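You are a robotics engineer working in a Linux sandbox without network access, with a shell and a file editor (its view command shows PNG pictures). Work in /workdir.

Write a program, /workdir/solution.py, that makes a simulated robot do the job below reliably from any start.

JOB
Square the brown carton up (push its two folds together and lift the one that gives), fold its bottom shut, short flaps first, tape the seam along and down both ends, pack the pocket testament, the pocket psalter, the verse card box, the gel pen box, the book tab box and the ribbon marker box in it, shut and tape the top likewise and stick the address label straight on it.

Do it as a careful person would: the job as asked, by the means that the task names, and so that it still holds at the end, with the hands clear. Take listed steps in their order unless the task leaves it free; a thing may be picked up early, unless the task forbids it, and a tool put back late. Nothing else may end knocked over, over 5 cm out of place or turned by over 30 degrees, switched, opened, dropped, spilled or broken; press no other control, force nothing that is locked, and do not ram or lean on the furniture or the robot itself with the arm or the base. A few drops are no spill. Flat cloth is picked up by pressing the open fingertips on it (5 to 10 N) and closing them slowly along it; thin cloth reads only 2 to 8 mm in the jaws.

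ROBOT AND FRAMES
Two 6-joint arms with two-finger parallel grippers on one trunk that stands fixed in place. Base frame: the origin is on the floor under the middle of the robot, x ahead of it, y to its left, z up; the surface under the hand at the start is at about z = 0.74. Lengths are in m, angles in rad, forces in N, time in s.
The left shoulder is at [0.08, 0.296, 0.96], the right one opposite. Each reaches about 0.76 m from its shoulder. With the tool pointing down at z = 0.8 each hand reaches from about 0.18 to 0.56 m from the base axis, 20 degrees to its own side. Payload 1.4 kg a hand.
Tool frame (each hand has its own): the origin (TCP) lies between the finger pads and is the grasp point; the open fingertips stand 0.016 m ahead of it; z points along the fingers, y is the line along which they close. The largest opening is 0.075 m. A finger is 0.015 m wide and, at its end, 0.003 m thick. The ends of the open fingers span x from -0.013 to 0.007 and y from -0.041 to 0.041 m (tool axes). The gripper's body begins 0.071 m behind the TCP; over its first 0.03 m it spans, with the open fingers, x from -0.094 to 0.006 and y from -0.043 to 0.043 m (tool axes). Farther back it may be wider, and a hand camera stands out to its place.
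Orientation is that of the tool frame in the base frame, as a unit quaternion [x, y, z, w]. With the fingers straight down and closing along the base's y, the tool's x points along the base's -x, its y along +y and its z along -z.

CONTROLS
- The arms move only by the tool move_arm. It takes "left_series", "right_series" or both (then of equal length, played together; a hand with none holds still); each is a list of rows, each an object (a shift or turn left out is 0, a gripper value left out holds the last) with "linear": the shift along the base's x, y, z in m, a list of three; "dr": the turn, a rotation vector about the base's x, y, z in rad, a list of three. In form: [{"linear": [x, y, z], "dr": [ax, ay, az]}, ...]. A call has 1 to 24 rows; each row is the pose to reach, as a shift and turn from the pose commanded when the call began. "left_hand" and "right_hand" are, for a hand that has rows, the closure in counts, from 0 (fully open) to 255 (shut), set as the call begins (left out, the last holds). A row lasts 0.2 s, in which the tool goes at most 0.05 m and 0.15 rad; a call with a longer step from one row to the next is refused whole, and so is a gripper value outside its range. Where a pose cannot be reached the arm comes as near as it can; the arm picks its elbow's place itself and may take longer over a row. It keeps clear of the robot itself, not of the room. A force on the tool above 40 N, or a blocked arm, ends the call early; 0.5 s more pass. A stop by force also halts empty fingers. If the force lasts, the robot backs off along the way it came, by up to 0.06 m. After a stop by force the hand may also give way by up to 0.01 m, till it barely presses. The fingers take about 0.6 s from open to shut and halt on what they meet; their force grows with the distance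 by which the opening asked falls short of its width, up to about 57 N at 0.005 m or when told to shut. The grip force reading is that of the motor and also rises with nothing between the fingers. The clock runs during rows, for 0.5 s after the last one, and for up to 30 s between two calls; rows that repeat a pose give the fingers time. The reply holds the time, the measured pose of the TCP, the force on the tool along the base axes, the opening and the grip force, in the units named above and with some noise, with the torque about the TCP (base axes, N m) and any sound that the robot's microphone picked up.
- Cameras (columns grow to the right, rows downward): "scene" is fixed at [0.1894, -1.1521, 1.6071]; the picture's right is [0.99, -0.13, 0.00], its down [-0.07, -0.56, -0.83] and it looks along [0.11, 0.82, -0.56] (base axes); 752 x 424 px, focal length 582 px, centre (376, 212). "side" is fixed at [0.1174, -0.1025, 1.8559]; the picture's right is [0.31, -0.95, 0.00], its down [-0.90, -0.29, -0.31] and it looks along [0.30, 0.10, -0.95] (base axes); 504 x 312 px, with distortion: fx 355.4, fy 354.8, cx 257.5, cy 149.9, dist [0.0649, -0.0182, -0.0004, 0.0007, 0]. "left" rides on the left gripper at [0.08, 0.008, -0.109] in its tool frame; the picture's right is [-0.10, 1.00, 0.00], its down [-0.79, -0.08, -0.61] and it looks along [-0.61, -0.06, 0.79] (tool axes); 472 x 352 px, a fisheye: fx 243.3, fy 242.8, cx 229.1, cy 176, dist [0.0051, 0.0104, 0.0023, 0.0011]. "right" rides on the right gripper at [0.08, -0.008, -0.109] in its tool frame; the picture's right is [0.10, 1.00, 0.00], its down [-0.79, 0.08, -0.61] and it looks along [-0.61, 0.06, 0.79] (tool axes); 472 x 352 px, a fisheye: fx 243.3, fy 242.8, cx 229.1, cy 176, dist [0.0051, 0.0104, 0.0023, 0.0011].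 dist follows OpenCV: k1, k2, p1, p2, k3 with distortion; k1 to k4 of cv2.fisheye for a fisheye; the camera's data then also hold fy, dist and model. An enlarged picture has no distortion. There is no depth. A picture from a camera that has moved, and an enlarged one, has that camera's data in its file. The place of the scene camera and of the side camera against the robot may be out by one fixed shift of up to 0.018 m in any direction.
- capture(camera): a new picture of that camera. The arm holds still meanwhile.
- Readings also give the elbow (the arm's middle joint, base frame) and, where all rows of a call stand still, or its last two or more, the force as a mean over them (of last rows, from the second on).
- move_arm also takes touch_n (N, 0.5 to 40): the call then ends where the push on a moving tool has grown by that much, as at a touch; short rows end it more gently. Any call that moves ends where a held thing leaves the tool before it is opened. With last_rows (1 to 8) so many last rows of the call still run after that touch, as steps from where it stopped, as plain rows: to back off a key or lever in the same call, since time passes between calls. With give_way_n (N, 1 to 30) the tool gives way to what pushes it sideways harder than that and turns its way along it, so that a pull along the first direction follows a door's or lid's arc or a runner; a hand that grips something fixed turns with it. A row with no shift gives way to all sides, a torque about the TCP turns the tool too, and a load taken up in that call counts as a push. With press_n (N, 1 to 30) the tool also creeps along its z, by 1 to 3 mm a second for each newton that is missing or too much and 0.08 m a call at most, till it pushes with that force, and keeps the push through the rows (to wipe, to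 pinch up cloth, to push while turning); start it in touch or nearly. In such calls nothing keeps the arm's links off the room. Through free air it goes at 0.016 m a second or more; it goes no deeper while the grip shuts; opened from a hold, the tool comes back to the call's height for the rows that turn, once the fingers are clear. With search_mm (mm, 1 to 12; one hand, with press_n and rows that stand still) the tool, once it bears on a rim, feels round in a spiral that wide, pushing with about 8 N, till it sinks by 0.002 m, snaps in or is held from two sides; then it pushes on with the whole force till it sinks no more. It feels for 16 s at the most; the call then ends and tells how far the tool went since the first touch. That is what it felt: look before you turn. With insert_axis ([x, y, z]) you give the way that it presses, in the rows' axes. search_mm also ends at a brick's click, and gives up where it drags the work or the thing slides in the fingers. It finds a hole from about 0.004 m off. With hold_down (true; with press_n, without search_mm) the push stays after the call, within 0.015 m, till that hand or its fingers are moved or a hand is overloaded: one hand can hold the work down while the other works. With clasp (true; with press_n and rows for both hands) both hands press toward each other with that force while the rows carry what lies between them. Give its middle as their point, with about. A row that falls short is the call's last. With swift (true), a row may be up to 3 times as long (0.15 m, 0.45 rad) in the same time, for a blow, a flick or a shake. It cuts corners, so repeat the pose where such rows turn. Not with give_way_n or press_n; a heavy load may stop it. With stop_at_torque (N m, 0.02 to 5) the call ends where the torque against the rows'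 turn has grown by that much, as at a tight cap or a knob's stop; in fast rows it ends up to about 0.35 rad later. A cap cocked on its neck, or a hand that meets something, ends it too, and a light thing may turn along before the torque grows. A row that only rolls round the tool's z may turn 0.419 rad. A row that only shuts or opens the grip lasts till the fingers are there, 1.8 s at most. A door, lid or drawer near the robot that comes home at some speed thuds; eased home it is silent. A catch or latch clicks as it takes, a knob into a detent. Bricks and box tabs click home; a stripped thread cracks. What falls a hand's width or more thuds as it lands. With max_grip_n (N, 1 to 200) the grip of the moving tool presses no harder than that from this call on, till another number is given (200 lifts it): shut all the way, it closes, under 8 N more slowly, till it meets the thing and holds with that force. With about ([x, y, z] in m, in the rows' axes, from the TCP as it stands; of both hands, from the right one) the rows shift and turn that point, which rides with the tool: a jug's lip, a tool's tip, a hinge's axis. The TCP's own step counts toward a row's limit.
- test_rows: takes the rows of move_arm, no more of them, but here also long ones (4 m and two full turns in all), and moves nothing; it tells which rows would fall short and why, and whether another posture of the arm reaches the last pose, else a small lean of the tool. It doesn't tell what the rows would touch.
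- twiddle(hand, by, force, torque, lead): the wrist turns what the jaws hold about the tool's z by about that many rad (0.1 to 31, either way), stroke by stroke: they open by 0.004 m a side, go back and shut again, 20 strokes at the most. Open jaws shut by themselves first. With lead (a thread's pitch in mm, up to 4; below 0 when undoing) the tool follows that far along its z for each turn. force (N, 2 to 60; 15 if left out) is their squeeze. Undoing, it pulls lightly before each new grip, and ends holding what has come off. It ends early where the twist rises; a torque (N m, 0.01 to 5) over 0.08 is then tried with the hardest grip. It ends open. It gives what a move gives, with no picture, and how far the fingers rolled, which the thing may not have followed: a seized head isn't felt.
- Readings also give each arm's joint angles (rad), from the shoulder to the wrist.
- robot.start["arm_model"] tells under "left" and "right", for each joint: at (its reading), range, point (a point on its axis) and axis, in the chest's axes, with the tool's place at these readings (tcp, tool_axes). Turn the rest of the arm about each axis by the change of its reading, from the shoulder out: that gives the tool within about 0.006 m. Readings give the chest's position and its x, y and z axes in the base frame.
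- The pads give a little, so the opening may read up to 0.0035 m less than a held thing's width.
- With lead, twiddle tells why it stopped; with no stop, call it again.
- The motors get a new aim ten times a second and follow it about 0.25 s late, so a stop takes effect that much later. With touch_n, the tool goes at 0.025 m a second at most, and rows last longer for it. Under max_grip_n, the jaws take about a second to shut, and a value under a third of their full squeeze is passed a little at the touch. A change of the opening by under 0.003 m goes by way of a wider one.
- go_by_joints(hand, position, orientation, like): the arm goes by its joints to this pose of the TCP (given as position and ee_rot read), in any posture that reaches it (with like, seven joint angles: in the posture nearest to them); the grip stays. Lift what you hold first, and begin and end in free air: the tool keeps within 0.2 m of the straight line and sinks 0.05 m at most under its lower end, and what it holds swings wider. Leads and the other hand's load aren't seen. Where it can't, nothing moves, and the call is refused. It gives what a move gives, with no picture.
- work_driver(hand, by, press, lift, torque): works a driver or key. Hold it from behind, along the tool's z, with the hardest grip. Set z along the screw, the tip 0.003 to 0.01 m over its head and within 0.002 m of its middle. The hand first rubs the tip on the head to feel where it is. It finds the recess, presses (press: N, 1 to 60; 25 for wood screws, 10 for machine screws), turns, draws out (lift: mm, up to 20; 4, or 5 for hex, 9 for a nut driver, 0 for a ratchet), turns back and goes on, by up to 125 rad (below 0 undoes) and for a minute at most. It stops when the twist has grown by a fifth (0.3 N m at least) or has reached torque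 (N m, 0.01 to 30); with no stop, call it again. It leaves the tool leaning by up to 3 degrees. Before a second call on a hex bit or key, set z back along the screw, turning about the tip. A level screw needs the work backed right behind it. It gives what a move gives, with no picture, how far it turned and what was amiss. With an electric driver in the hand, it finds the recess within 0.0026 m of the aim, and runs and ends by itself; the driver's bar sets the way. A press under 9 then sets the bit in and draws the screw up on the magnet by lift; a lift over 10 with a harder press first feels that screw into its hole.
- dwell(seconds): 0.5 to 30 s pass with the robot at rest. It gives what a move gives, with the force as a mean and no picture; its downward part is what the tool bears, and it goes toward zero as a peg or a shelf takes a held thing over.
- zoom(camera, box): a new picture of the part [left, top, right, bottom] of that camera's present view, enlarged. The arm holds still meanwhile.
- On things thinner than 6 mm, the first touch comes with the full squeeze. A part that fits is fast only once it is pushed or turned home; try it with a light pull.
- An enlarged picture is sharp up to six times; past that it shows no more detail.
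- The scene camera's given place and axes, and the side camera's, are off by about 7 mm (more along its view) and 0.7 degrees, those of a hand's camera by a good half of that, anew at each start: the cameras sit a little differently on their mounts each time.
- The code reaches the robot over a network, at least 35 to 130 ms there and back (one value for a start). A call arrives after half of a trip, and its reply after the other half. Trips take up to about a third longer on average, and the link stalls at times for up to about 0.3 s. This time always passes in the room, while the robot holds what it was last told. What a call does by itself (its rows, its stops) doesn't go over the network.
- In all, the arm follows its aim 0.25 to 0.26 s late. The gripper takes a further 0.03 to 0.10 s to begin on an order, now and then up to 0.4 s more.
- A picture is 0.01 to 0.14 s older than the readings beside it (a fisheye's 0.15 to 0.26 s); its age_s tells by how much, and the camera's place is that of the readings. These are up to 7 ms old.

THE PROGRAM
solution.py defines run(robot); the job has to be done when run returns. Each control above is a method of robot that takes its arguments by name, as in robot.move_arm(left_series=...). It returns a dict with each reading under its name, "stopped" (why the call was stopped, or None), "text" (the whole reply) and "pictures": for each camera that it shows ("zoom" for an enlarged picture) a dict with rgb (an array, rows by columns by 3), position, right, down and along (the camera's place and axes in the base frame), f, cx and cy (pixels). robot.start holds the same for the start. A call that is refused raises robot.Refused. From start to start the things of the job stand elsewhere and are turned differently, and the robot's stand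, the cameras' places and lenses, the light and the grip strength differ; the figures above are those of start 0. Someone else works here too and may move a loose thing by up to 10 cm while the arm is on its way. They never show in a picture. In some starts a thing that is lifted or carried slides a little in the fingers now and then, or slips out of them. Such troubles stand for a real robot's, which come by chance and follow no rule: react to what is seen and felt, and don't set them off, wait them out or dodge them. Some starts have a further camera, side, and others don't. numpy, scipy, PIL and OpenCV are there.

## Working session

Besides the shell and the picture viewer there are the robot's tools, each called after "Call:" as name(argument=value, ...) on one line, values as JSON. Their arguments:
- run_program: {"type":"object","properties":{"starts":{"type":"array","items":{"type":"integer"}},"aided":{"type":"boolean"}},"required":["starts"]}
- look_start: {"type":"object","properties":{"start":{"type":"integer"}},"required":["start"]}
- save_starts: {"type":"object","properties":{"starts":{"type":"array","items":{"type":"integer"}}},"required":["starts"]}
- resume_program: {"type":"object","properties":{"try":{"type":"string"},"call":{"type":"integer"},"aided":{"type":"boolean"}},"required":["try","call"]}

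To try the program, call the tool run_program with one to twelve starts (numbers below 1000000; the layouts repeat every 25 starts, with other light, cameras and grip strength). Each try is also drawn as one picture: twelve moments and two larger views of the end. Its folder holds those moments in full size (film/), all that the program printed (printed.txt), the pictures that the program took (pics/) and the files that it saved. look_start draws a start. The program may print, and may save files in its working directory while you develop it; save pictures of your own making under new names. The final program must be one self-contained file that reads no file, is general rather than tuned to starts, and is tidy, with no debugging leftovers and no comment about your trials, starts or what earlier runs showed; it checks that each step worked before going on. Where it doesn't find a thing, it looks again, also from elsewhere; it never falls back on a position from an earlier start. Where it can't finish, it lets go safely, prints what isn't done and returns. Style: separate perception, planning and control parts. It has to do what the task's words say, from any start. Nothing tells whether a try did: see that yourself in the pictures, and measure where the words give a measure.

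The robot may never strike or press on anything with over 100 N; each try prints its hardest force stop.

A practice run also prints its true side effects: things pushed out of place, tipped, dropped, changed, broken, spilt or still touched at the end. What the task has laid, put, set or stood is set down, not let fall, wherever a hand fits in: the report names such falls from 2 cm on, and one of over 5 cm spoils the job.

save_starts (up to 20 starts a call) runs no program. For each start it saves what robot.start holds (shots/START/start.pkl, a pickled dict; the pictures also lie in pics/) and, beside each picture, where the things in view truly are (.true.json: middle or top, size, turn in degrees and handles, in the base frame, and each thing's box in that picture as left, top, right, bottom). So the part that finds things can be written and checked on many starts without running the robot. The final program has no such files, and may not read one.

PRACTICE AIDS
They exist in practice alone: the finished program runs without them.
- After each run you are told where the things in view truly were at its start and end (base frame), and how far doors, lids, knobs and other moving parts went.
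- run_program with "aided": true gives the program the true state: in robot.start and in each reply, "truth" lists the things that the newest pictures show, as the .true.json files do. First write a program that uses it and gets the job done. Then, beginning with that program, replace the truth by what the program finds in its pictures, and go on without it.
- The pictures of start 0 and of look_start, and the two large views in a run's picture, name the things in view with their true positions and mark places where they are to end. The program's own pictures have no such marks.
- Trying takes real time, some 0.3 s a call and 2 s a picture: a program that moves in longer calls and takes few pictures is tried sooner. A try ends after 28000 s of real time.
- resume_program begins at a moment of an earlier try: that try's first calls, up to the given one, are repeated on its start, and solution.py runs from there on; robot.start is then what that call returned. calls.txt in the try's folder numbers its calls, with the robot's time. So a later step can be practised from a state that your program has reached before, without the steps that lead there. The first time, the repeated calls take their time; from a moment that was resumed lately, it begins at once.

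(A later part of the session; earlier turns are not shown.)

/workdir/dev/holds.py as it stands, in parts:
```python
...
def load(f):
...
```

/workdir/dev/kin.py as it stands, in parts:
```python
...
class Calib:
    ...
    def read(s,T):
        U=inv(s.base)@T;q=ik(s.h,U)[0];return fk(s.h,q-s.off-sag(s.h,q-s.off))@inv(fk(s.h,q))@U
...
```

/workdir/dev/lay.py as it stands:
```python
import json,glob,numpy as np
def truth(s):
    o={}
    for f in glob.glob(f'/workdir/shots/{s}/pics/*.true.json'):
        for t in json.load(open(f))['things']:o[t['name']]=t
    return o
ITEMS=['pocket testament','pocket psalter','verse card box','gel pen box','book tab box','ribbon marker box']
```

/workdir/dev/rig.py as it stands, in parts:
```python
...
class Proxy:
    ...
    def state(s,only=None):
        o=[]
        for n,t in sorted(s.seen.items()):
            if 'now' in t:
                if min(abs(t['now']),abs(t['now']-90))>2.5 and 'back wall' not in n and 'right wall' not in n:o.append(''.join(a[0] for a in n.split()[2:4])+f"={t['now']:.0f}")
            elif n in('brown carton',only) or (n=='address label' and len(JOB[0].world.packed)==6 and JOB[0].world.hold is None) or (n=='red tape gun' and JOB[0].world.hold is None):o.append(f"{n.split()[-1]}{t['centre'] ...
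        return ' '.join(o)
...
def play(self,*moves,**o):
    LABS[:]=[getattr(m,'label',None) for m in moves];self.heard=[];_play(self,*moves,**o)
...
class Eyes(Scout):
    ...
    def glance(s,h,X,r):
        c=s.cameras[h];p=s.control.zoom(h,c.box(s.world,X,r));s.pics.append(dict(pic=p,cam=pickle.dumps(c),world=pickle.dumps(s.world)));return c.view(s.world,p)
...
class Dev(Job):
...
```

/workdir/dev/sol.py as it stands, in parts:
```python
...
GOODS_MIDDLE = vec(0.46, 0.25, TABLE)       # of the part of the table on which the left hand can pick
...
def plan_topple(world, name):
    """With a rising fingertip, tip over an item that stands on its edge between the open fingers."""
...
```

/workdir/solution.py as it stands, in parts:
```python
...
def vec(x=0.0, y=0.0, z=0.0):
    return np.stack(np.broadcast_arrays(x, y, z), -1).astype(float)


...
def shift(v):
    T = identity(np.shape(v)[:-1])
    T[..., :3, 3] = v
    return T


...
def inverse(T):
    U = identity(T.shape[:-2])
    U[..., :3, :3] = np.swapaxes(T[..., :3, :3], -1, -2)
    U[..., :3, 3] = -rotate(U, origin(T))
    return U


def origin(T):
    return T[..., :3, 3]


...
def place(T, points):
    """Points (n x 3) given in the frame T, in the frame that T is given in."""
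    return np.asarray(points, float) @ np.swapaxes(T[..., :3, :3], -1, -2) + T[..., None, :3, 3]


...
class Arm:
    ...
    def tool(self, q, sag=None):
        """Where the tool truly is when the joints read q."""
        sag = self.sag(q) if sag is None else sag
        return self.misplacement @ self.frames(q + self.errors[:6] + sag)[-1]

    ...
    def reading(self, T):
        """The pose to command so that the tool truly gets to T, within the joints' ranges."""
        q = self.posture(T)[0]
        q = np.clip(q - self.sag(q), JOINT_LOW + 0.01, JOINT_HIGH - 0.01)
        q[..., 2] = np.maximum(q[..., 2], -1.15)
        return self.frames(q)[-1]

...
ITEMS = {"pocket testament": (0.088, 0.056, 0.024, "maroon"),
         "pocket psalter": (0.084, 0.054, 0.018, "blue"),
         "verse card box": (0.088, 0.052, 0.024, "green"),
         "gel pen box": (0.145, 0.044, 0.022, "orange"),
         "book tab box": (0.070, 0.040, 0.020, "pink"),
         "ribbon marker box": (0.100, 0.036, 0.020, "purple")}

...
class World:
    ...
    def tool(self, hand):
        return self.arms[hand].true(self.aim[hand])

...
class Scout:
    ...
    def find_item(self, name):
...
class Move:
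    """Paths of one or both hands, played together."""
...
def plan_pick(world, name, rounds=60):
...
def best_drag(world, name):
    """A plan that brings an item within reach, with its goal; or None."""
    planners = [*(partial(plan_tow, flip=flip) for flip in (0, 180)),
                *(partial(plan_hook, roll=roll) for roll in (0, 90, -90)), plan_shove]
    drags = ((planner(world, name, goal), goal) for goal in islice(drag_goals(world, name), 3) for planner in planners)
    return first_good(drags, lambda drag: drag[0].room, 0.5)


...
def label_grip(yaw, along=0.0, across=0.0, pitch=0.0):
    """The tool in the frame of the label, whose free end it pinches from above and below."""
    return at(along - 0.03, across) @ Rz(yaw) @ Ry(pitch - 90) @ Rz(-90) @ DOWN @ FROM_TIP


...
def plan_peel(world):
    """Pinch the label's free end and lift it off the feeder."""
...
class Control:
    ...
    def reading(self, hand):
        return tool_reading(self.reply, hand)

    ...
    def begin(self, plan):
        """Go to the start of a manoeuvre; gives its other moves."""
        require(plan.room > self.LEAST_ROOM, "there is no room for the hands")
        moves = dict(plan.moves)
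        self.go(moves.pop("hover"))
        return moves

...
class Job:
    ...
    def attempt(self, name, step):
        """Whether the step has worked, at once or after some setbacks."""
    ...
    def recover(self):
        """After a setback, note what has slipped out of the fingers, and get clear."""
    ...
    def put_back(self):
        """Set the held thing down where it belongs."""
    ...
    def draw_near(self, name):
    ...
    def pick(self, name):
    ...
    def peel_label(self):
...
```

```bash
cd /workdir; cat > dev/xtest.py <<'E'
import rig
from rig import *
def run(robot):
    job=rig.run(robot,upto=0);w,c,s=job.world,job.control,job.scout;R=c.robot
    def tr(n):t=R.truth[n];return f"{n} {t['centre']} y{t['yaw']} t{t['tilt']}"
    try:
        job.peel_label();s.glance('right',origin(c.tool('right')),.1)
        L=c.tool('right')@inverse(label_grip(*job.pinch));print('LABEL',tr('address label'),(1e3*place(inverse(L),[origin(job.S@shift(R.truth['address label']['centre']))])[0]).round())
    except Setback as e:print('LABEL',e);job.recover()
    first='gel pen box'
    for name in (first,['ribbon marker box','verse card box'][int(R.truth['address label']['centre'][0]*1e3)%2]):
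        try:
            job.draw_near(name);print('NEAR',tr(name))
            p=plan_pick(w,name);c.play(c.begin(p)['lower']);W=ITEMS[name][1];f=.011
            T=w.tool('left');way=T[:3,1]*np.sign(T[:3,1]@(GOODS_MIDDLE-origin(T)))
            c.play(Move({'left':shift(np.outer([f-.002,f+.018,f+.75*W+.01,f+.75*W],way)+vec(z=np.array([-.003,.012,.8*W,.09])))@T},.006,ignore=(name,)))
            s.find_item(name);print('FLIPPED',tr(name))
            def again():job.draw_near(name);print('NOW',tr(name));job.pick(name)
            Dev.TRIES=2;g=w.items[name]
            if job.attempt('pick',again):print('PICKED');job.put_back();w.items[name]=g
        except Setback as e:print('ITEM',e);job.recover()
E
printf "import sys; sys.path.insert(0,'/workdir/dev')\nimport xtest\ndef run(robot): xtest.run(robot)\n" > solution.py
tools/py - <<'E'
from fake import *
import xtest
w=pickle.load(open('runs/105_start517/snap09.pkl','rb'))[3]['world']
n='ribbon marker box';p=plan_pick(w,n);w.aim['left']=w.arms['left'].reading(p.moves['lower'].paths['left']);w.opening['left']=.065
m,g=plan_topple(w,n);print(origin(m.paths['left']),origin(g),origin(w.items[n]))
d=best_drag(w,'verse card box');print(d[0].room)
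w=pickle.load(open('/tmp/w524.pkl','rb'));p=plan_peel(w)
E
```

```text
 plan pick 1.96 0.0s pitch=35 roll=0 
[[0.511 0.428 0.77 ]
 [0.495 0.437 0.77 ]
 [0.46  0.456 0.792]
 [0.476 0.448 0.824]] [0.477 0.44  0.74 ] [0.508 0.422 0.74 ]
 plan tow -2.00 1.7s pitch=39.4 along=0.032 hover:l.joint[0]=-2.00[  7  82 -77  77 -41 -86]
 plan tow -2.03 1.7s pitch=-19.1 along=-0.032 hover:l.joint[0]=-2.03[  5  84 -77  78 -20  92]
 plan hook 1.38 0.0s pitch=30 yaw=0 roll=0 
1.3801109266305955
 plan peel 0.60 1.6s pitch=45 yaw=0 enter:r.free[0]=0.60(cam/stand)
 plan peel 0.85 1.6s pitch=48 yaw=2.35 enter:r.free[0]=0.85(cam/stand)
```

Call:
run_program(starts=[522,524,515,521], aided=true)

```text
start 522: the program ran to its end; ended at 226 s after 129 calls; force stops 0; side effects: kit label is still touched; picture: runs/107_start522/film.png
truly, at the start (base frame, m): brown carton middle [0.498, -0.058, 0.742], turned -90.0 degrees; pocket testament middle [0.441, 0.155, 0.752], turned 123.0 degrees; brown carton inside top [0.453, -0.057, 0.818], turned -90.0 degrees; pocket psalter middle [0.432, 0.267, 0.749], turned -135.0 degrees; verse card box middle [0.568, 0.145, 0.752], turned -108.0 degrees; gel pen box middle [0.666, 0.083, 0.751], turned -176.0 degrees; book tab box middle [0.577, 0.238, 0.75], turned -137.0 degrees; ribbon marker box middle [0.739, 0.265, 0.75], turned -100.0 degrees; address label middle [0.494, -0.53, 0.815], turned -101.0 degrees; brown carton back bottom flap middle [0.407, -0.207, 0.751], turned to 0.0 degrees (shut 90.0, open 0.0); brown carton front bottom flap middle [0.409, -0.057, 0.742], turned to 0.0 degrees (shut 90.0, open 0.0); brown carton left bottom flap middle [0.413, -0.022, 0.748], turned to 0.0 degrees (shut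 90.0, open 0.0); brown carton back wall middle [0.496, -0.208, 0.751], turned to 178.0 degrees (shut 90.0, open 0.0); brown carton left wall middle [0.498, -0.023, 0.748], turned to 2.0 degrees (shut 90.0, open 0.0); brown carton back top flap middle [0.585, -0.208, 0.751], turned to 0.0 degrees (shut 90.0, open 0.0); brown carton front top flap middle [0.586, -0.058, 0.742], turned to 0.0 degrees (shut 90.0, open 0.0)
truly, at the end (base frame, m): brown carton middle [0.498, -0.058, 0.742], turned -90.0 degrees; pocket testament middle [0.441, 0.155, 0.752], turned 123.0 degrees; brown carton inside top [0.453, -0.057, 0.818], turned -90.0 degrees; pocket psalter middle [0.432, 0.267, 0.749], turned -135.0 degrees; verse card box middle [0.568, 0.145, 0.752], turned -108.0 degrees; gel pen box middle [0.666, 0.083, 0.751], turned -176.0 degrees; book tab box middle [0.577, 0.238, 0.75], turned -137.0 degrees; ribbon marker box middle [0.676, 0.3, 0.75], turned -102.0 degrees; address label middle [0.489, -0.529, 0.994], turned -101.0 degrees; label feeder middle [0.526, -0.536, 0.777], turned -101.0 degrees; red tape gun middle [0.564, -0.379, 0.769], turned -1.0 degrees; short wall panel middle [0.527, -0.733, 0.783], turned -90.0 degrees; long wall panel middle [0.562, -0.733, 0.783], turned -90.0 degrees; brown carton left top flap middle [0.583, -0.023, 0.748], turned to 0.0 degrees (shut 90.0, open 0.0); end wall panel middle [0.597, -0.733, 0.783], turned -90.0 degrees; short wall panel middle [0.632, -0.733, 0.783], turned -90.0 degrees
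truly, parts that move: brown carton back bottom flap turns from 90 (shut) to 0 (open) degrees: 0 at the start, 0 to 0 on the way, 0 at the end; brown carton front bottom flap turns from 90 (shut) to 0 (open) degrees: 0 at the start, 0 to 0 on the way, 0 at the end; brown carton left bottom flap turns from 90 (shut) to 0 (open) degrees: 0 at the start, 0 to 0 on the way, 0 at the end; brown carton back wall turns from 90 (shut) to 0 (open) degrees: 178 at the start, 178 to 178 on the way, 178 at the end; brown carton left wall turns from 90 (shut) to 0 (open) degrees: 2 at the start, 2 to 2 on the way, 2 at the end; brown carton back top flap turns from 90 (shut) to 0 (open) degrees: 0 at the start, 0 to 0 on the way, 0 at the end; brown carton front top flap turns from 90 (shut) to 0 (open) degrees: 0 at the start, 0 to 0 on the way, 0 at the end; brown carton left top flap turns from 90 (shut) to 0 (open) degrees: 0 at the start, 0 to 0 on the way, 0 at the end

start 524: the program ran to its end; ended at 240 s after 137 calls; force stops 0; side effects: kit label is still touched; picture: runs/107_start524/film.png
truly, at the start (base frame, m): brown carton middle [0.352, 0.022, 0.742], turned -91.0 degrees; pocket testament middle [0.24, 0.23, 0.752], turned -2.0 degrees; brown carton inside top [0.307, 0.023, 0.818], turned -91.0 degrees; pocket psalter middle [0.219, 0.343, 0.749], turned 179.0 degrees; verse card box middle [0.372, 0.2, 0.752], turned -91.0 degrees; gel pen box middle [0.478, 0.24, 0.751], turned 179.0 degrees; book tab box middle [0.412, 0.3, 0.75], turned 11.0 degrees; ribbon marker box middle [0.607, 0.318, 0.75], turned 78.0 degrees; address label middle [0.305, -0.494, 0.815], turned -93.0 degrees; brown carton back bottom flap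 middle [0.259, -0.126, 0.751], turned to 0.0 degrees (shut 90.0, open 0.0); brown carton front bottom flap middle [0.263, 0.024, 0.742], turned to 0.0 degrees (shut 90.0, open 0.0); brown carton left bottom flap middle [0.267, 0.059, 0.748], turned to 0.0 degrees (shut 90.0, open 0.0); brown carton back wall middle [0.348, -0.128, 0.751], turned to 178.0 degrees (shut 90.0, open 0.0); brown carton right bottom flap middle [0.263, -0.161, 0.744], turned to -0.0 degrees (shut 90.0, open 0.0); brown carton left wall middle [0.352, 0.057, 0.748], turned to 2.0 degrees (shut 90.0, open 0.0); brown carton right wall middle [0.347, -0.164, 0.744], turned to 2.0 degrees (shut 90.0, open 0.0)
truly, at the end (base frame, m): brown carton middle [0.352, 0.022, 0.742], turned -91.0 degrees; pocket testament middle [0.24, 0.23, 0.752], turned -2.0 degrees; brown carton inside top [0.307, 0.023, 0.818], turned -91.0 degrees; pocket psalter middle [0.219, 0.343, 0.749], turned 179.0 degrees; verse card box middle [0.357, 0.22, 0.752], turned -85.0 degrees; gel pen box middle [0.459, 0.242, 0.751], turned 170.0 degrees; book tab box middle [0.4, 0.31, 0.75], turned 1.0 degrees; ribbon marker box middle [0.607, 0.318, 0.75], turned 78.0 degrees; address label middle [0.29, -0.494, 0.917], turned -92.0 degrees; brown carton left wall middle [0.352, 0.057, 0.748], turned to 2.0 degrees (shut 90.0, open 0.0); label feeder middle [0.338, -0.495, 0.777], turned -93.0 degrees; brown carton left top flap middle [0.437, 0.055, 0.748], turned to 0.0 degrees (shut 90.0, open 0.0); brown carton left bottom flap middle [0.267, 0.059, 0.748], turned to 0.0 degrees (shut 90.0, open 0.0); brown carton front top flap middle [0.44, 0.02, 0.742], turned to 0.0 degrees (shut 90.0, open 0.0); brown carton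 front bottom flap middle [0.263, 0.024, 0.742], turned to 0.0 degrees (shut 90.0, open 0.0); short wall panel middle [0.327, -0.683, 0.783], turned -90.0 degrees
truly, parts that move: brown carton back bottom flap turns from 90 (shut) to 0 (open) degrees: 0 at the start, 0 to 0 on the way, 0 at the end; brown carton front bottom flap turns from 90 (shut) to 0 (open) degrees: 0 at the start, 0 to 0 on the way, 0 at the end; brown carton left bottom flap turns from 90 (shut) to 0 (open) degrees: 0 at the start, 0 to 0 on the way, 0 at the end; brown carton back wall turns from 90 (shut) to 0 (open) degrees: 178 at the start, 178 to 178 on the way, 178 at the end; brown carton right bottom flap turns from 90 (shut) to 0 (open) degrees: -0 at the start, -0 to -0 on the way, -0 at the end; brown carton left wall turns from 90 (shut) to 0 (open) degrees: 2 at the start, 2 to 2 on the way, 2 at the end; brown carton right wall turns from 90 (shut) to 0 (open) degrees: 2 at the start, 2 to 2 on the way, 2 at the end; brown carton back top flap turns from 90 (shut) to 0 (open) degrees: 0 at the start, 0 to 0 on the way, 0 at the end

start 515: the program ran to its end; ended at 241 s after 138 calls; force stops 0; side effects: kit label is still touched; picture: runs/107_start515/film.png
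truly, at the start (base frame, m): brown carton middle [0.37, 0.144, 0.742], turned -103.0 degrees; pocket testament middle [0.282, 0.345, 0.752], turned -15.0 degrees; brown carton inside top [0.326, 0.154, 0.818], turned -103.0 degrees; pocket psalter middle [0.308, 0.447, 0.749], turned 76.0 degrees; verse card box middle [0.415, 0.326, 0.752], turned -105.0 degrees; gel pen box middle [0.522, 0.327, 0.751], turned 174.0 degrees; book tab box middle [0.416, 0.426, 0.75], turned 57.0 degrees; ribbon marker box middle [0.622, 0.36, 0.75], turned 98.0 degrees; address label middle [0.346, -0.389, 0.815], turned -88.0 degrees; brown carton back bottom flap middle [0.249, 0.018, 0.751], turned to 0.0 degrees (shut 90.0, open 0.0); brown carton back wall middle [0.335, -0.002, 0.751], turned to 178.0 degrees (shut 90.0, open 0.0); brown carton right bottom flap middle [0.244, -0.017, 0.744], turned to -0.0 degrees (shut 90.0, open 0.0); brown carton right wall middle [0.327, -0.036, 0.744], turned to 2.0 degrees (shut 90.0, open 0.0); brown carton back top flap middle [0.422, -0.022, 0.751], turned to 0.0 degrees (shut 90.0, open 0.0); brown carton left bottom flap middle [0.295, 0.198, 0.748], turned to 0.0 degrees (shut 90.0, open 0.0); brown carton right top flap middle [0.41, -0.056, 0.744], turned to -0.0 degrees (shut 90.0, open 0.0)
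truly, at the end (base frame, m): brown carton middle [0.37, 0.144, 0.742], turned -103.0 degrees; pocket testament middle [0.282, 0.345, 0.752], turned -15.0 degrees; brown carton inside top [0.326, 0.154, 0.818], turned -103.0 degrees; pocket psalter middle [0.308, 0.447, 0.749], turned 76.0 degrees; verse card box middle [0.415, 0.326, 0.752], turned -105.0 degrees; gel pen box middle [0.499, 0.326, 0.751], turned -175.0 degrees; book tab box middle [0.416, 0.426, 0.75], turned 57.0 degrees; ribbon marker box middle [0.622, 0.339, 0.75], turned 96.0 degrees; address label middle [0.331, -0.394, 0.921], turned -79.0 degrees; label feeder middle [0.379, -0.388, 0.777], turned -88.0 degrees; brown carton left top flap middle [0.46, 0.159, 0.748], turned to 0.0 degrees (shut 90.0, open 0.0); short wall panel middle [0.377, -0.583, 0.783], turned -90.0 degrees; long wall panel middle [0.412, -0.583, 0.783], turned -90.0 degrees; brown carton front top flap middle [0.456, 0.124, 0.742], turned to 0.0 degrees (shut 90.0, open 0.0); red tape gun middle [0.409, -0.223, 0.769], turned -2.0 degrees; end wall panel middle [0.447, -0.583, 0.783], turned -90.0 degrees
truly, parts that move: brown carton back bottom flap turns from 90 (shut) to 0 (open) degrees: 0 at the start, 0 to 0 on the way, 0 at the end; brown carton back wall turns from 90 (shut) to 0 (open) degrees: 178 at the start, 178 to 178 on the way, 178 at the end; brown carton right bottom flap turns from 90 (shut) to 0 (open) degrees: -0 at the start, -0 to -0 on the way, -0 at the end; brown carton right wall turns from 90 (shut) to 0 (open) degrees: 2 at the start, 2 to 2 on the way, 2 at the end; brown carton back top flap turns from 90 (shut) to 0 (open) degrees: 0 at the start, 0 to 0 on the way, 0 at the end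; brown carton left bottom flap turns from 90 (shut) to 0 (open) degrees: 0 at the start, 0 to 0 on the way, 0 at the end; brown carton right top flap turns from 90 (shut) to 0 (open) degrees: -0 at the start, -0 to -0 on the way, -0 at the end; brown carton left wall turns from 90 (shut) to 0 (open) degrees: 2 at the start, 2 to 2 on the way, 2 at the end

start 521: the program ran to its end; ended at 223 s after 133 calls; force stops 0; side effects: kit label is still touched; picture: runs/107_start521/film.png
truly, at the start (base frame, m): brown carton middle [0.411, 0.115, 0.742], turned -85.0 degrees; pocket testament middle [0.314, 0.303, 0.752], turned 158.0 degrees; brown carton inside top [0.367, 0.111, 0.818], turned -85.0 degrees; pocket psalter middle [0.39, 0.449, 0.749], turned -87.0 degrees; verse card box middle [0.472, 0.309, 0.752], turned 123.0 degrees; gel pen box middle [0.522, 0.478, 0.751], turned 89.0 degrees; book tab box middle [0.597, 0.345, 0.75], turned 31.0 degrees; ribbon marker box middle [0.725, 0.257, 0.75], turned -114.0 degrees; address label middle [0.394, -0.394, 0.815], turned -93.0 degrees; brown carton back bottom flap middle [0.335, -0.042, 0.751], turned to 0.0 degrees (shut 90.0, open 0.0); brown carton front bottom flap middle [0.323, 0.107, 0.742], turned to 0.0 degrees (shut 90.0, open 0.0); brown carton right bottom flap middle [0.342, -0.077, 0.744], turned to -0.0 degrees (shut 90.0, open 0.0); brown carton left bottom flap middle [0.324, 0.143, 0.748], turned to 0.0 degrees (shut 90.0, open 0.0); brown carton back wall middle [0.424, -0.035, 0.751], turned to 178.0 degrees (shut 90.0, open 0.0); brown carton left wall middle [0.408, 0.15, 0.748], turned to 2.0 degrees (shut 90.0, open 0.0); brown carton back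 top flap middle [0.512, -0.027, 0.751], turned to 0.0 degrees (shut 90.0, open 0.0)
truly, at the end (base frame, m): brown carton middle [0.411, 0.115, 0.742], turned -85.0 degrees; pocket testament middle [0.314, 0.303, 0.752], turned 158.0 degrees; brown carton inside top [0.367, 0.111, 0.818], turned -85.0 degrees; pocket psalter middle [0.39, 0.449, 0.749], turned -87.0 degrees; verse card box middle [0.482, 0.288, 0.752], turned 120.0 degrees; gel pen box middle [0.52, 0.465, 0.751], turned 81.0 degrees; book tab box middle [0.597, 0.345, 0.75], turned 31.0 degrees; ribbon marker box middle [0.725, 0.257, 0.75], turned -114.0 degrees; address label middle [0.385, -0.396, 0.919], turned -93.0 degrees; brown carton left top flap middle [0.493, 0.157, 0.748], turned to 0.0 degrees (shut 90.0, open 0.0); brown carton left wall middle [0.408, 0.15, 0.748], turned to 2.0 degrees (shut 90.0, open 0.0); brown carton front top flap middle [0.5, 0.122, 0.742], turned to 0.0 degrees (shut 90.0, open 0.0); label feeder middle [0.427, -0.395, 0.777], turned -93.0 degrees; brown carton left bottom flap middle [0.324, 0.143, 0.748], turned to 0.0 degrees (shut 90.0, open 0.0); brown carton front bottom flap middle [0.323, 0.107, 0.742], turned to 0.0 degrees (shut 90.0, open 0.0); short wall panel middle [0.427, -0.583, 0.783], turned -90.0 degrees
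truly, parts that move: brown carton back bottom flap turns from 90 (shut) to 0 (open) degrees: 0 at the start, 0 to 0 on the way, 0 at the end; brown carton front bottom flap turns from 90 (shut) to 0 (open) degrees: 0 at the start, 0 to 0 on the way, 0 at the end; brown carton right bottom flap turns from 90 (shut) to 0 (open) degrees: -0 at the start, -0 to -0 on the way, -0 at the end; brown carton left bottom flap turns from 90 (shut) to 0 (open) degrees: 0 at the start, 0 to 0 on the way, 0 at the end; brown carton back wall turns from 90 (shut) to 0 (open) degrees: 178 at the start, 178 to 178 on the way, 178 at the end; brown carton left wall turns from 90 (shut) to 0 (open) degrees: 2 at the start, 2 to 2 on the way, 2 at the end; brown carton back top flap turns from 90 (shut) to 0 (open) degrees: 0 at the start, 0 to 0 on the way, 0 at the end; brown carton left top flap turns from 90 (shut) to 0 (open) degrees: 0 at the start, 0 to 0 on the way, 0 at the end
```

```bash
cd /workdir; for s in 522 524 515 521; do echo "-- $s"; sed -n '/== step 1/,$p' runs/107_start$s/log.txt | grep -v "plan \|sights\|stayed\|pick.lower\|find_label\|tow\.\|hook.hook" | sed 's/| carton[^ ]* [^ ]* [^ ]* [^ ]* [^ ]*//' | tr -s ' ' | cut -c1-115; done
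```

```text
-- 522
== step 1 call 77 133s cpu 9 square the carton
 #84 peel.enter r:e[-1 1 0] F[-3 0 -2] gun[0.564, -0.379, 0.769] y-1.0 t0
 #85 peel.raise r:e[ 0 1 -1] F[ 0 0 -4] gun[0.564, -0.379, 0.769] y-1.0 t0
 #86 None r:e[-2 1 -4] F[-4 1 0] w=0.0004 gun[0.564, -0.379, 0.769] y-1.0 t0
 #87 peel.peel r:e[ 1 0 -1] F[ 1 0 -3] gun[0.564, -0.379, 0.769] y-1.0 t0
LABEL address label [0.488, -0.528, 0.923] y-101.0 t39 [ 1. 5. -7.]
 *92 find_item 669,101,-85 true -2,3,0 q 0.99 0s
ITEM there is no way to bring the gel pen box within reach
 *100 find_item 736,285,-8 true -6,4,1 q 0.88 0s
 *109 find_item 677,337,-8 true -5,1,1 q 1.00 0s
NEAR ribbon marker box [0.678, 0.321, 0.75] y-99.0 t0
 *115 find_item 675,320,-12 true -4,5,0 q 0.95 0s
FLIPPED ribbon marker box [0.676, 0.3, 0.75] y-102.0 t0
 *118 find_item 675,317,-10 true -4,2,1 q 1.00 0s
NOW ribbon marker box [0.676, 0.3, 0.75] y-102.0 t0
 #124 None l:e[0 0 0] F[-4 0 0] w=0.0349 gun[0.564, -0.379, 0.769] y-1.0 t0 box[0.676, 0.3, 0.751] y-102.0 t0
PICKED
 #128 None l:e[-1 0 -1] F[5 0 0] w=0.06 gun[0.564, -0.379, 0.769] y-1.0 t0 box[0.676, 0.3, 0.75] y-102.0 t0
-- 524
== step 1 call 77 131s cpu 9 square the carton
 #85 peel.enter r:e[0 1 0] F[-1 2 2] gun[0.34, -0.324, 0.769] y-7.0 t0
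 #86 peel.raise r:e[-3 1 -2] F[-1 -4 -2] gun[0.34, -0.324, 0.769] y-7.0 t0
 #87 None r:e[0 0 1] F[0 0 0] w=0.0002 gun[0.34, -0.324, 0.769] y-7.0 t0
 #88 peel.peel r:e[ 1 0 -1] F[-1 0 -3] gun[0.34, -0.324, 0.769] y-7.0 t0
LABEL address label [0.289, -0.494, 0.916] y-92.0 t54 [ -2. 3. -10.]
 *93 find_item 477,242,90 true -2,-1,1 q 0.86 0s
NEAR gel pen box [0.478, 0.24, 0.751] y179.0 t0
 *99 find_item 459,246,80 true -2,1,1 q 0.76 0s
FLIPPED gel pen box [0.459, 0.243, 0.751] y169.0 t0
 *102 find_item 458,244,80 true -2,-1,1 q 0.90 0s
NOW gel pen box [0.459, 0.243, 0.751] y169.0 t0
 #108 None l:e[-1 6 10] F[ 2 -5 16] w=0.0429 box[0.458, 0.248, 0.751] y169.0 t1 gun[0.34, -0.324, 0.769] y-7.0 t0
PICKED
 #112 None l:e[0 0 2] F[0 0 2] w=0.0681 box[0.459, 0.242, 0.751] y170.0 t0 gun[0.34, -0.324, 0.769] y-7.0 t0
 *117 find_item 361,200,2 true -1,-2,-1 q 1.00 0s
NEAR verse card box [0.36, 0.199, 0.752] y-88.0 t0
 *123 find_item 359,221,4 true -1,-2,-1 q 1.00 0s
FLIPPED verse card box [0.359, 0.22, 0.752] y-85.0 t0
 *126 find_item 360,222,4 true -1,0,-1 q 1.00 0s
NOW verse card box [0.359, 0.22, 0.752] y-85.0 t0
 #132 None l:e[ 0 -1 1] F[0 1 1] w=0.0518 box[0.359, 0.219, 0.752] y-85.0 t0
PICKED
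 #136 None l:e[-1 1 1] F[ 0 -1 3] w=0.0747 box[0.357, 0.22, 0.752] y-85.0 t0
-- 515
== step 1 call 79 132s cpu 9 square the carton
 #87 peel.enter r:e[-3 1 -1] F[-4 1 2] gun[0.409, -0.223, 0.769] y-2.0 t0
 #88 peel.raise r:e[ 0 -1 -2] F[-1 -2 -3] gun[0.409, -0.223, 0.769] y-2.0 t0
 #89 None r:e[-1 1 -1] F[ 0 -2 0] w=0.0022 gun[0.409, -0.223, 0.769] y-2.0 t0
 #90 peel.peel r:e[ 0 -2 -1] F[ 1 1 -4] gun[0.409, -0.223, 0.769] y-2.0 t0
LABEL address label [0.33, -0.394, 0.919] y-79.0 t54 [-3. 6. -6.]
 *95 find_item 513,327,84 true -3,1,1 q 1.00 0s
NEAR gel pen box [0.522, 0.327, 0.751] y174.0 t0
 *101 find_item 492,324,-84 true -2,-1,0 q 1.00 0s
FLIPPED gel pen box [0.5, 0.326, 0.751] y-174.0 t0
 *104 find_item 492,323,-84 true -2,-2,0 q 1.00 0s
NOW gel pen box [0.5, 0.326, 0.751] y-174.0 t0
 #110 None l:e[0 0 0] F[0 0 1] w=0.0432 box[0.499, 0.326, 0.751] y-175.0 t0
PICKED
 #114 None l:e[0 0 0] F[0 0 1] w=0.0682 box[0.499, 0.326, 0.751] y-175.0 t0
 *118 find_item 613,357,8 true -3,-1,0 q 1.00 0s
NEAR ribbon marker box [0.622, 0.36, 0.75] y98.0 t0
 *124 find_item 614,340,6 true -2,1,-1 q 0.98 0s
FLIPPED ribbon marker box [0.623, 0.341, 0.75] y97.0 t0
 *127 find_item 614,337,6 true -3,-2,-1 q 0.93 0s
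NOW ribbon marker box [0.623, 0.341, 0.75] y97.0 t0
 #133 None l:e[0 0 1] F[2 0 1] w=0.0344 gun[0.409, -0.223, 0.769] y-2.0 t0 box[0.624, 0.339, 0.75] y96.0 t0
PICKED
 #137 None l:e[0 0 1] F[-6 1 2] w=0.0595 gun[0.409, -0.223, 0.769] y-2.0 t0 box[0.622, 0.339, 0.75] y96.0 t0
-- 521
== step 1 call 75 124s cpu 9 square the carton
 #82 peel.enter r:e[-1 2 -1] F[-3 1 2] gun[0.43, -0.211, 0.769] y-5.0 t0
 #83 peel.raise r:e[-5 2 -5] F[-3 -1 -3] gun[0.43, -0.211, 0.769] y-5.0 t0
 #84 None r:e[0 0 0] F[ 0 -1 1] w=0.0004 gun[0.43, -0.211, 0.769] y-5.0 t0
 #85 peel.peel r:e[ 0 -1 0] F[-1 1 -3] gun[0.43, -0.211, 0.769] y-5.0 t0
LABEL address label [0.385, -0.395, 0.918] y-93.0 t49 [ 8. 5. -1.]
 *90 find_item 517,480,0 true 1,-2,0 q 0.88 0s
NEAR gel pen box [0.522, 0.478, 0.751] y89.0 t0
 *96 find_item 516,467,-8 true -1,0,1 q 0.88 0s
FLIPPED gel pen box [0.522, 0.463, 0.751] y80.0 t0
 *99 find_item 517,465,-9 true 1,-2,1 q 0.90 0s
NOW gel pen box [0.522, 0.463, 0.751] y80.0 t0
 #105 None l:e[1 1 1] F[3 2 1] w=0.0434 box[0.522, 0.465, 0.751] y81.0 t0 gun[0.43, -0.211, 0.769] y-5.0 t0
PICKED
 #109 None l:e[0 1 1] F[-4 -2 2] w=0.0682 box[0.52, 0.465, 0.751] y81.0 t0 gun[0.43, -0.211, 0.769] y-5.0 t0
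 *113 find_item 469,313,33 true 1,0,0 q 1.00 0s
NEAR verse card box [0.472, 0.309, 0.752] y123.0 t0
 *119 find_item 479,292,31 true 0,0,0 q 1.00 0s
FLIPPED verse card box [0.483, 0.288, 0.752] y120.0 t0
 *122 find_item 479,290,30 true 0,-2,0 q 1.00 0s
NOW verse card box [0.483, 0.288, 0.752] y120.0 t0
 #128 None l:e[0 1 1] F[-2 0 2] w=0.0514 box[0.483, 0.288, 0.752] y120.0 t0
PICKED
 #132 None l:e[0 1 1] F[0 0 1] w=0.0745 box[0.482, 0.288, 0.752] y120.0 t0
```

```bash
cd /workdir && tools/build solution.py && awk 'length>120' solution.py | head; python3 -m pyflakes solution.py; wc -l solution.py; LIM=0.1 timeout 200 tools/dryall 21 22 | tail -8; diff dev/solution_106.py solution.py
```

```text
2808 solution.py
21 [0.411 0.115] lower160 ABABAB
22 [ 0.498 -0.058] tow3.hover:l.joint=-3.09 tow3.hover:l.joint=-3.40 hook110 lower85 ABABAB
1957a1958
> GOODS_MIDDLE = vec(0.46, 0.25, TABLE)       # of the part of the table on which the left hand can pick
1999c2000,2001
<     directions = [angle for angle in range(0, 360, 20) if cos(angle) * (0.46 - x) + sin(angle) * (0.28 - y) > 0]
---
>     inward = GOODS_MIDDLE - origin(ground)
>     directions = [angle for angle in range(0, 360, 20) if vec(cos(angle), sin(angle)) @ inward > 0]
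2040c2042,2043
<                 "free": Move(fingers(length - 0.005, 0.06, 0), 0.015, **work)}
---
>                 "ease": Move(fingers([length, length - 0.02], [0.008, 0.012], 0), 0.01, 1, **work),
>                 "free": Move(fingers(length - 0.02, 0.06, 0), 0.015, **work)}
2081a2085,2101
> def plan_topple(world, name):
>     """With a rising fingertip, tip over an item that stands on its edge between the open fingers."""
>     _, width, thickness, _ = ITEMS[name]
>     ground, tool = world.items[name], world.tool("left")
>     free = (world.opening["left"] - thickness) / 2
> 
>     def merit(way):
>         goal = shift(1.5 * width * way) @ ground
>         clearance = sliding_gaps(world, name, item_solids(name, np.eye(4)), ground, goal)[4:].min()
>         return min(clearance, 0.01), -norm(origin(goal) - GOODS_MIDDLE)
> 
>     way = max(tool[:3, 1], -tool[:3, 1], key=merit)
>     heights = np.array([0.5, 0.5, 1.1, 2]) * width - TIP_HEIGHT
>     sweep = shift(np.outer([0, free - 0.004, free + width, free + width / 2], way) + vec(z=heights)) @ tool
>     return Move({"left": sweep}, 0.008, ignore=(name,)), shift(width * way) @ ground
> 
> 
2136c2156
<     """Pinch the label's free end and lift it off the feeder."""
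---
>     """Raise the label's free end, so that the jaws shut clear of the feeder, and lift it off."""
2144a2165
>                 "raise": Move(pinch(0.01 * sin(pitch), 0.01 * cos(pitch) + np.array([0, 0.005])), 0.005, 1, **work),
2206a2228
>         self.felt_width = 0.0       # at the latest grasp
2295c2317,2318
<         if abs(self.grip(hand, force) - width) > 0.006:
---
>         self.felt_width = self.grip(hand, force)
>         if abs(self.felt_width - width) > 0.006:
2297c2320
<             raise Setback("the fingers have missed")
---
>             raise Setback(f"the fingers feel {1000 * self.felt_width:.0f} mm, not {1000 * width:.0f} mm")
2368c2391
<     TRIES = 6
---
>     TRIES = 9
2719c2742,2748
<         control.grasp("left", LIGHT_GRIP, ITEMS[name][1])
---
>         try:
>             control.grasp("left", LIGHT_GRIP, ITEMS[name][1])
>         except Setback:
>             if abs(control.felt_width - ITEMS[name][2]) < 0.004:
>                 sweep, world.items[name] = plan_topple(world, name)
>                 control.play(sweep)
>             raise
2731a2761,2762
>         else:
>             control.grip("right", LIGHT_GRIP)       # after a setback the label may only stick to a finger
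2749,2750d2779
<         control.play(moves["enter"])
<         control.grip("right", LIGHT_GRIP)
2751a2781,2782
>         control.play(moves["enter"], moves["raise"])
>         control.grip("right", LIGHT_GRIP)
python3.13: No module named pyflakes
```

```bash
cd /workdir && cp solution.py dev/solution_108.py && tools/bak run108; python3 -c "import ast;ast.parse(open('solution.py').read())"; grep -n "truth\|open(\|imwrite\|np.save\|pickle" solution.py | head; sed -n 2385,2470p solution.py
```

```text
1428:def place_to_open(world):
1452:    start, goal, (left, right) = world.carton.ground, place_to_open(world), world.arms.values()
2502:            with self.watching(Carton(place_to_open(world), wall=23)):
LIGHT_GRIP = 20


class Job:
    """The steps of the job. Each does what is left of it, so that it can be tried again."""

    TRIES = 9
    TIDY = "put the tape gun back"      # the one step without which the others can go on
    LET_GO = "set down what is held"

    def __init__(self, robot):
        self.world = World()
        self.control = Control(robot, self.world)
        self.scout = Scout(self.control)
        self.setbacks = 0               # in the present step
        self.views = []                 # of the carton, after the latest work on it
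        self.bare = set()               # the parts of the upper end that still need tape
        self.item = None                # the name of the item that is being packed
        self.mishaps = Counter()        # item -> the setbacks in packing it
        self.item_grip = None           # the left tool in the frame of the item that it holds
        self.pinch = None               # the arguments of label_grip, while the label is held
        self.way_back = None            # the moves that lead to where the held thing belongs

    def steps(self):
        goods = [("pack the goods", self.pack)] * len(ITEMS)
        tidy = (self.TIDY, self.return_gun)
        return [("find the things", self.scout.survey), ("square the carton", self.square),
                ("stand it bottom up", partial(self.tumble, 1)), ("fold the bottom", self.fold),
                ("tape the bottom", self.tape), tidy, ("stand it upright", partial(self.tumble, 3)), *goods,
                ("fold the top", self.fold), ("tape the top", self.tape), tidy,
                ("lay the label on", self.lay_label), ("press the label on", self.press_label)]

    def attempt(self, name, step):
        """Whether the step has worked, at once or after some setbacks."""
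        for self.setbacks in range(self.TRIES):
            try:
                if self.scout.unsettled and name not in (self.TIDY, self.LET_GO):
                    self.scout.find_carton()
                step()
                return True
            except Setback as setback:
                print(f"{name}: {setback}")
                self.recover()
        return False

    def recover(self):
        """After a setback, note what has slipped out of the fingers, and get clear."""
        world, control = self.world, self.control
        control.wait(1)
        for hand in [hand for hand in world.load if not control.holds(hand) and self.pinch is None]:
            x, y, _ = place(control.tool(hand), all_corners(world.load[hand])).mean(0)
            self.way_back = None
            if hand == "left":
                world.items[self.item], self.item_grip = on_table(x, y), None
            else:
                world.gun = on_table(x, y, heading(world.gun_home)) @ at(0.14, -0.05, GUN_HALF_WIDTH)
                world.hold = None
            with suppress(Setback):
                control.release(hand, FULL_OPENING)
        if world.hold is not None:
            with suppress(Setback):
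                control.grip("right")
        control.withdraw()

    def approach(self, find, planner, solids):
        """Go to a manoeuvre's start, anew if the thing was moved meanwhile; gives plan and moves."""
        plan = planner(self.world)
        moves = self.control.begin(plan)
        if not self.scout.stayed(solids, plan.moves["hover"].paths):
            find()
            plan = planner(self.world)
            moves = self.control.begin(plan)
        return plan, moves

    def put_back(self):
        """Set the held thing down where it belongs."""
        over, down = self.way_back
        self.control.go(over)
        self.control.play(down)
        self.control.release(*down.paths, min(self.control.width(*down.paths) + 0.025, FULL_OPENING))
        self.way_back = None
        self.control.play(over)

    def give_up(self):
        """Put down what the hands hold, and take them away."""
        if self.world.hold is not None:
```

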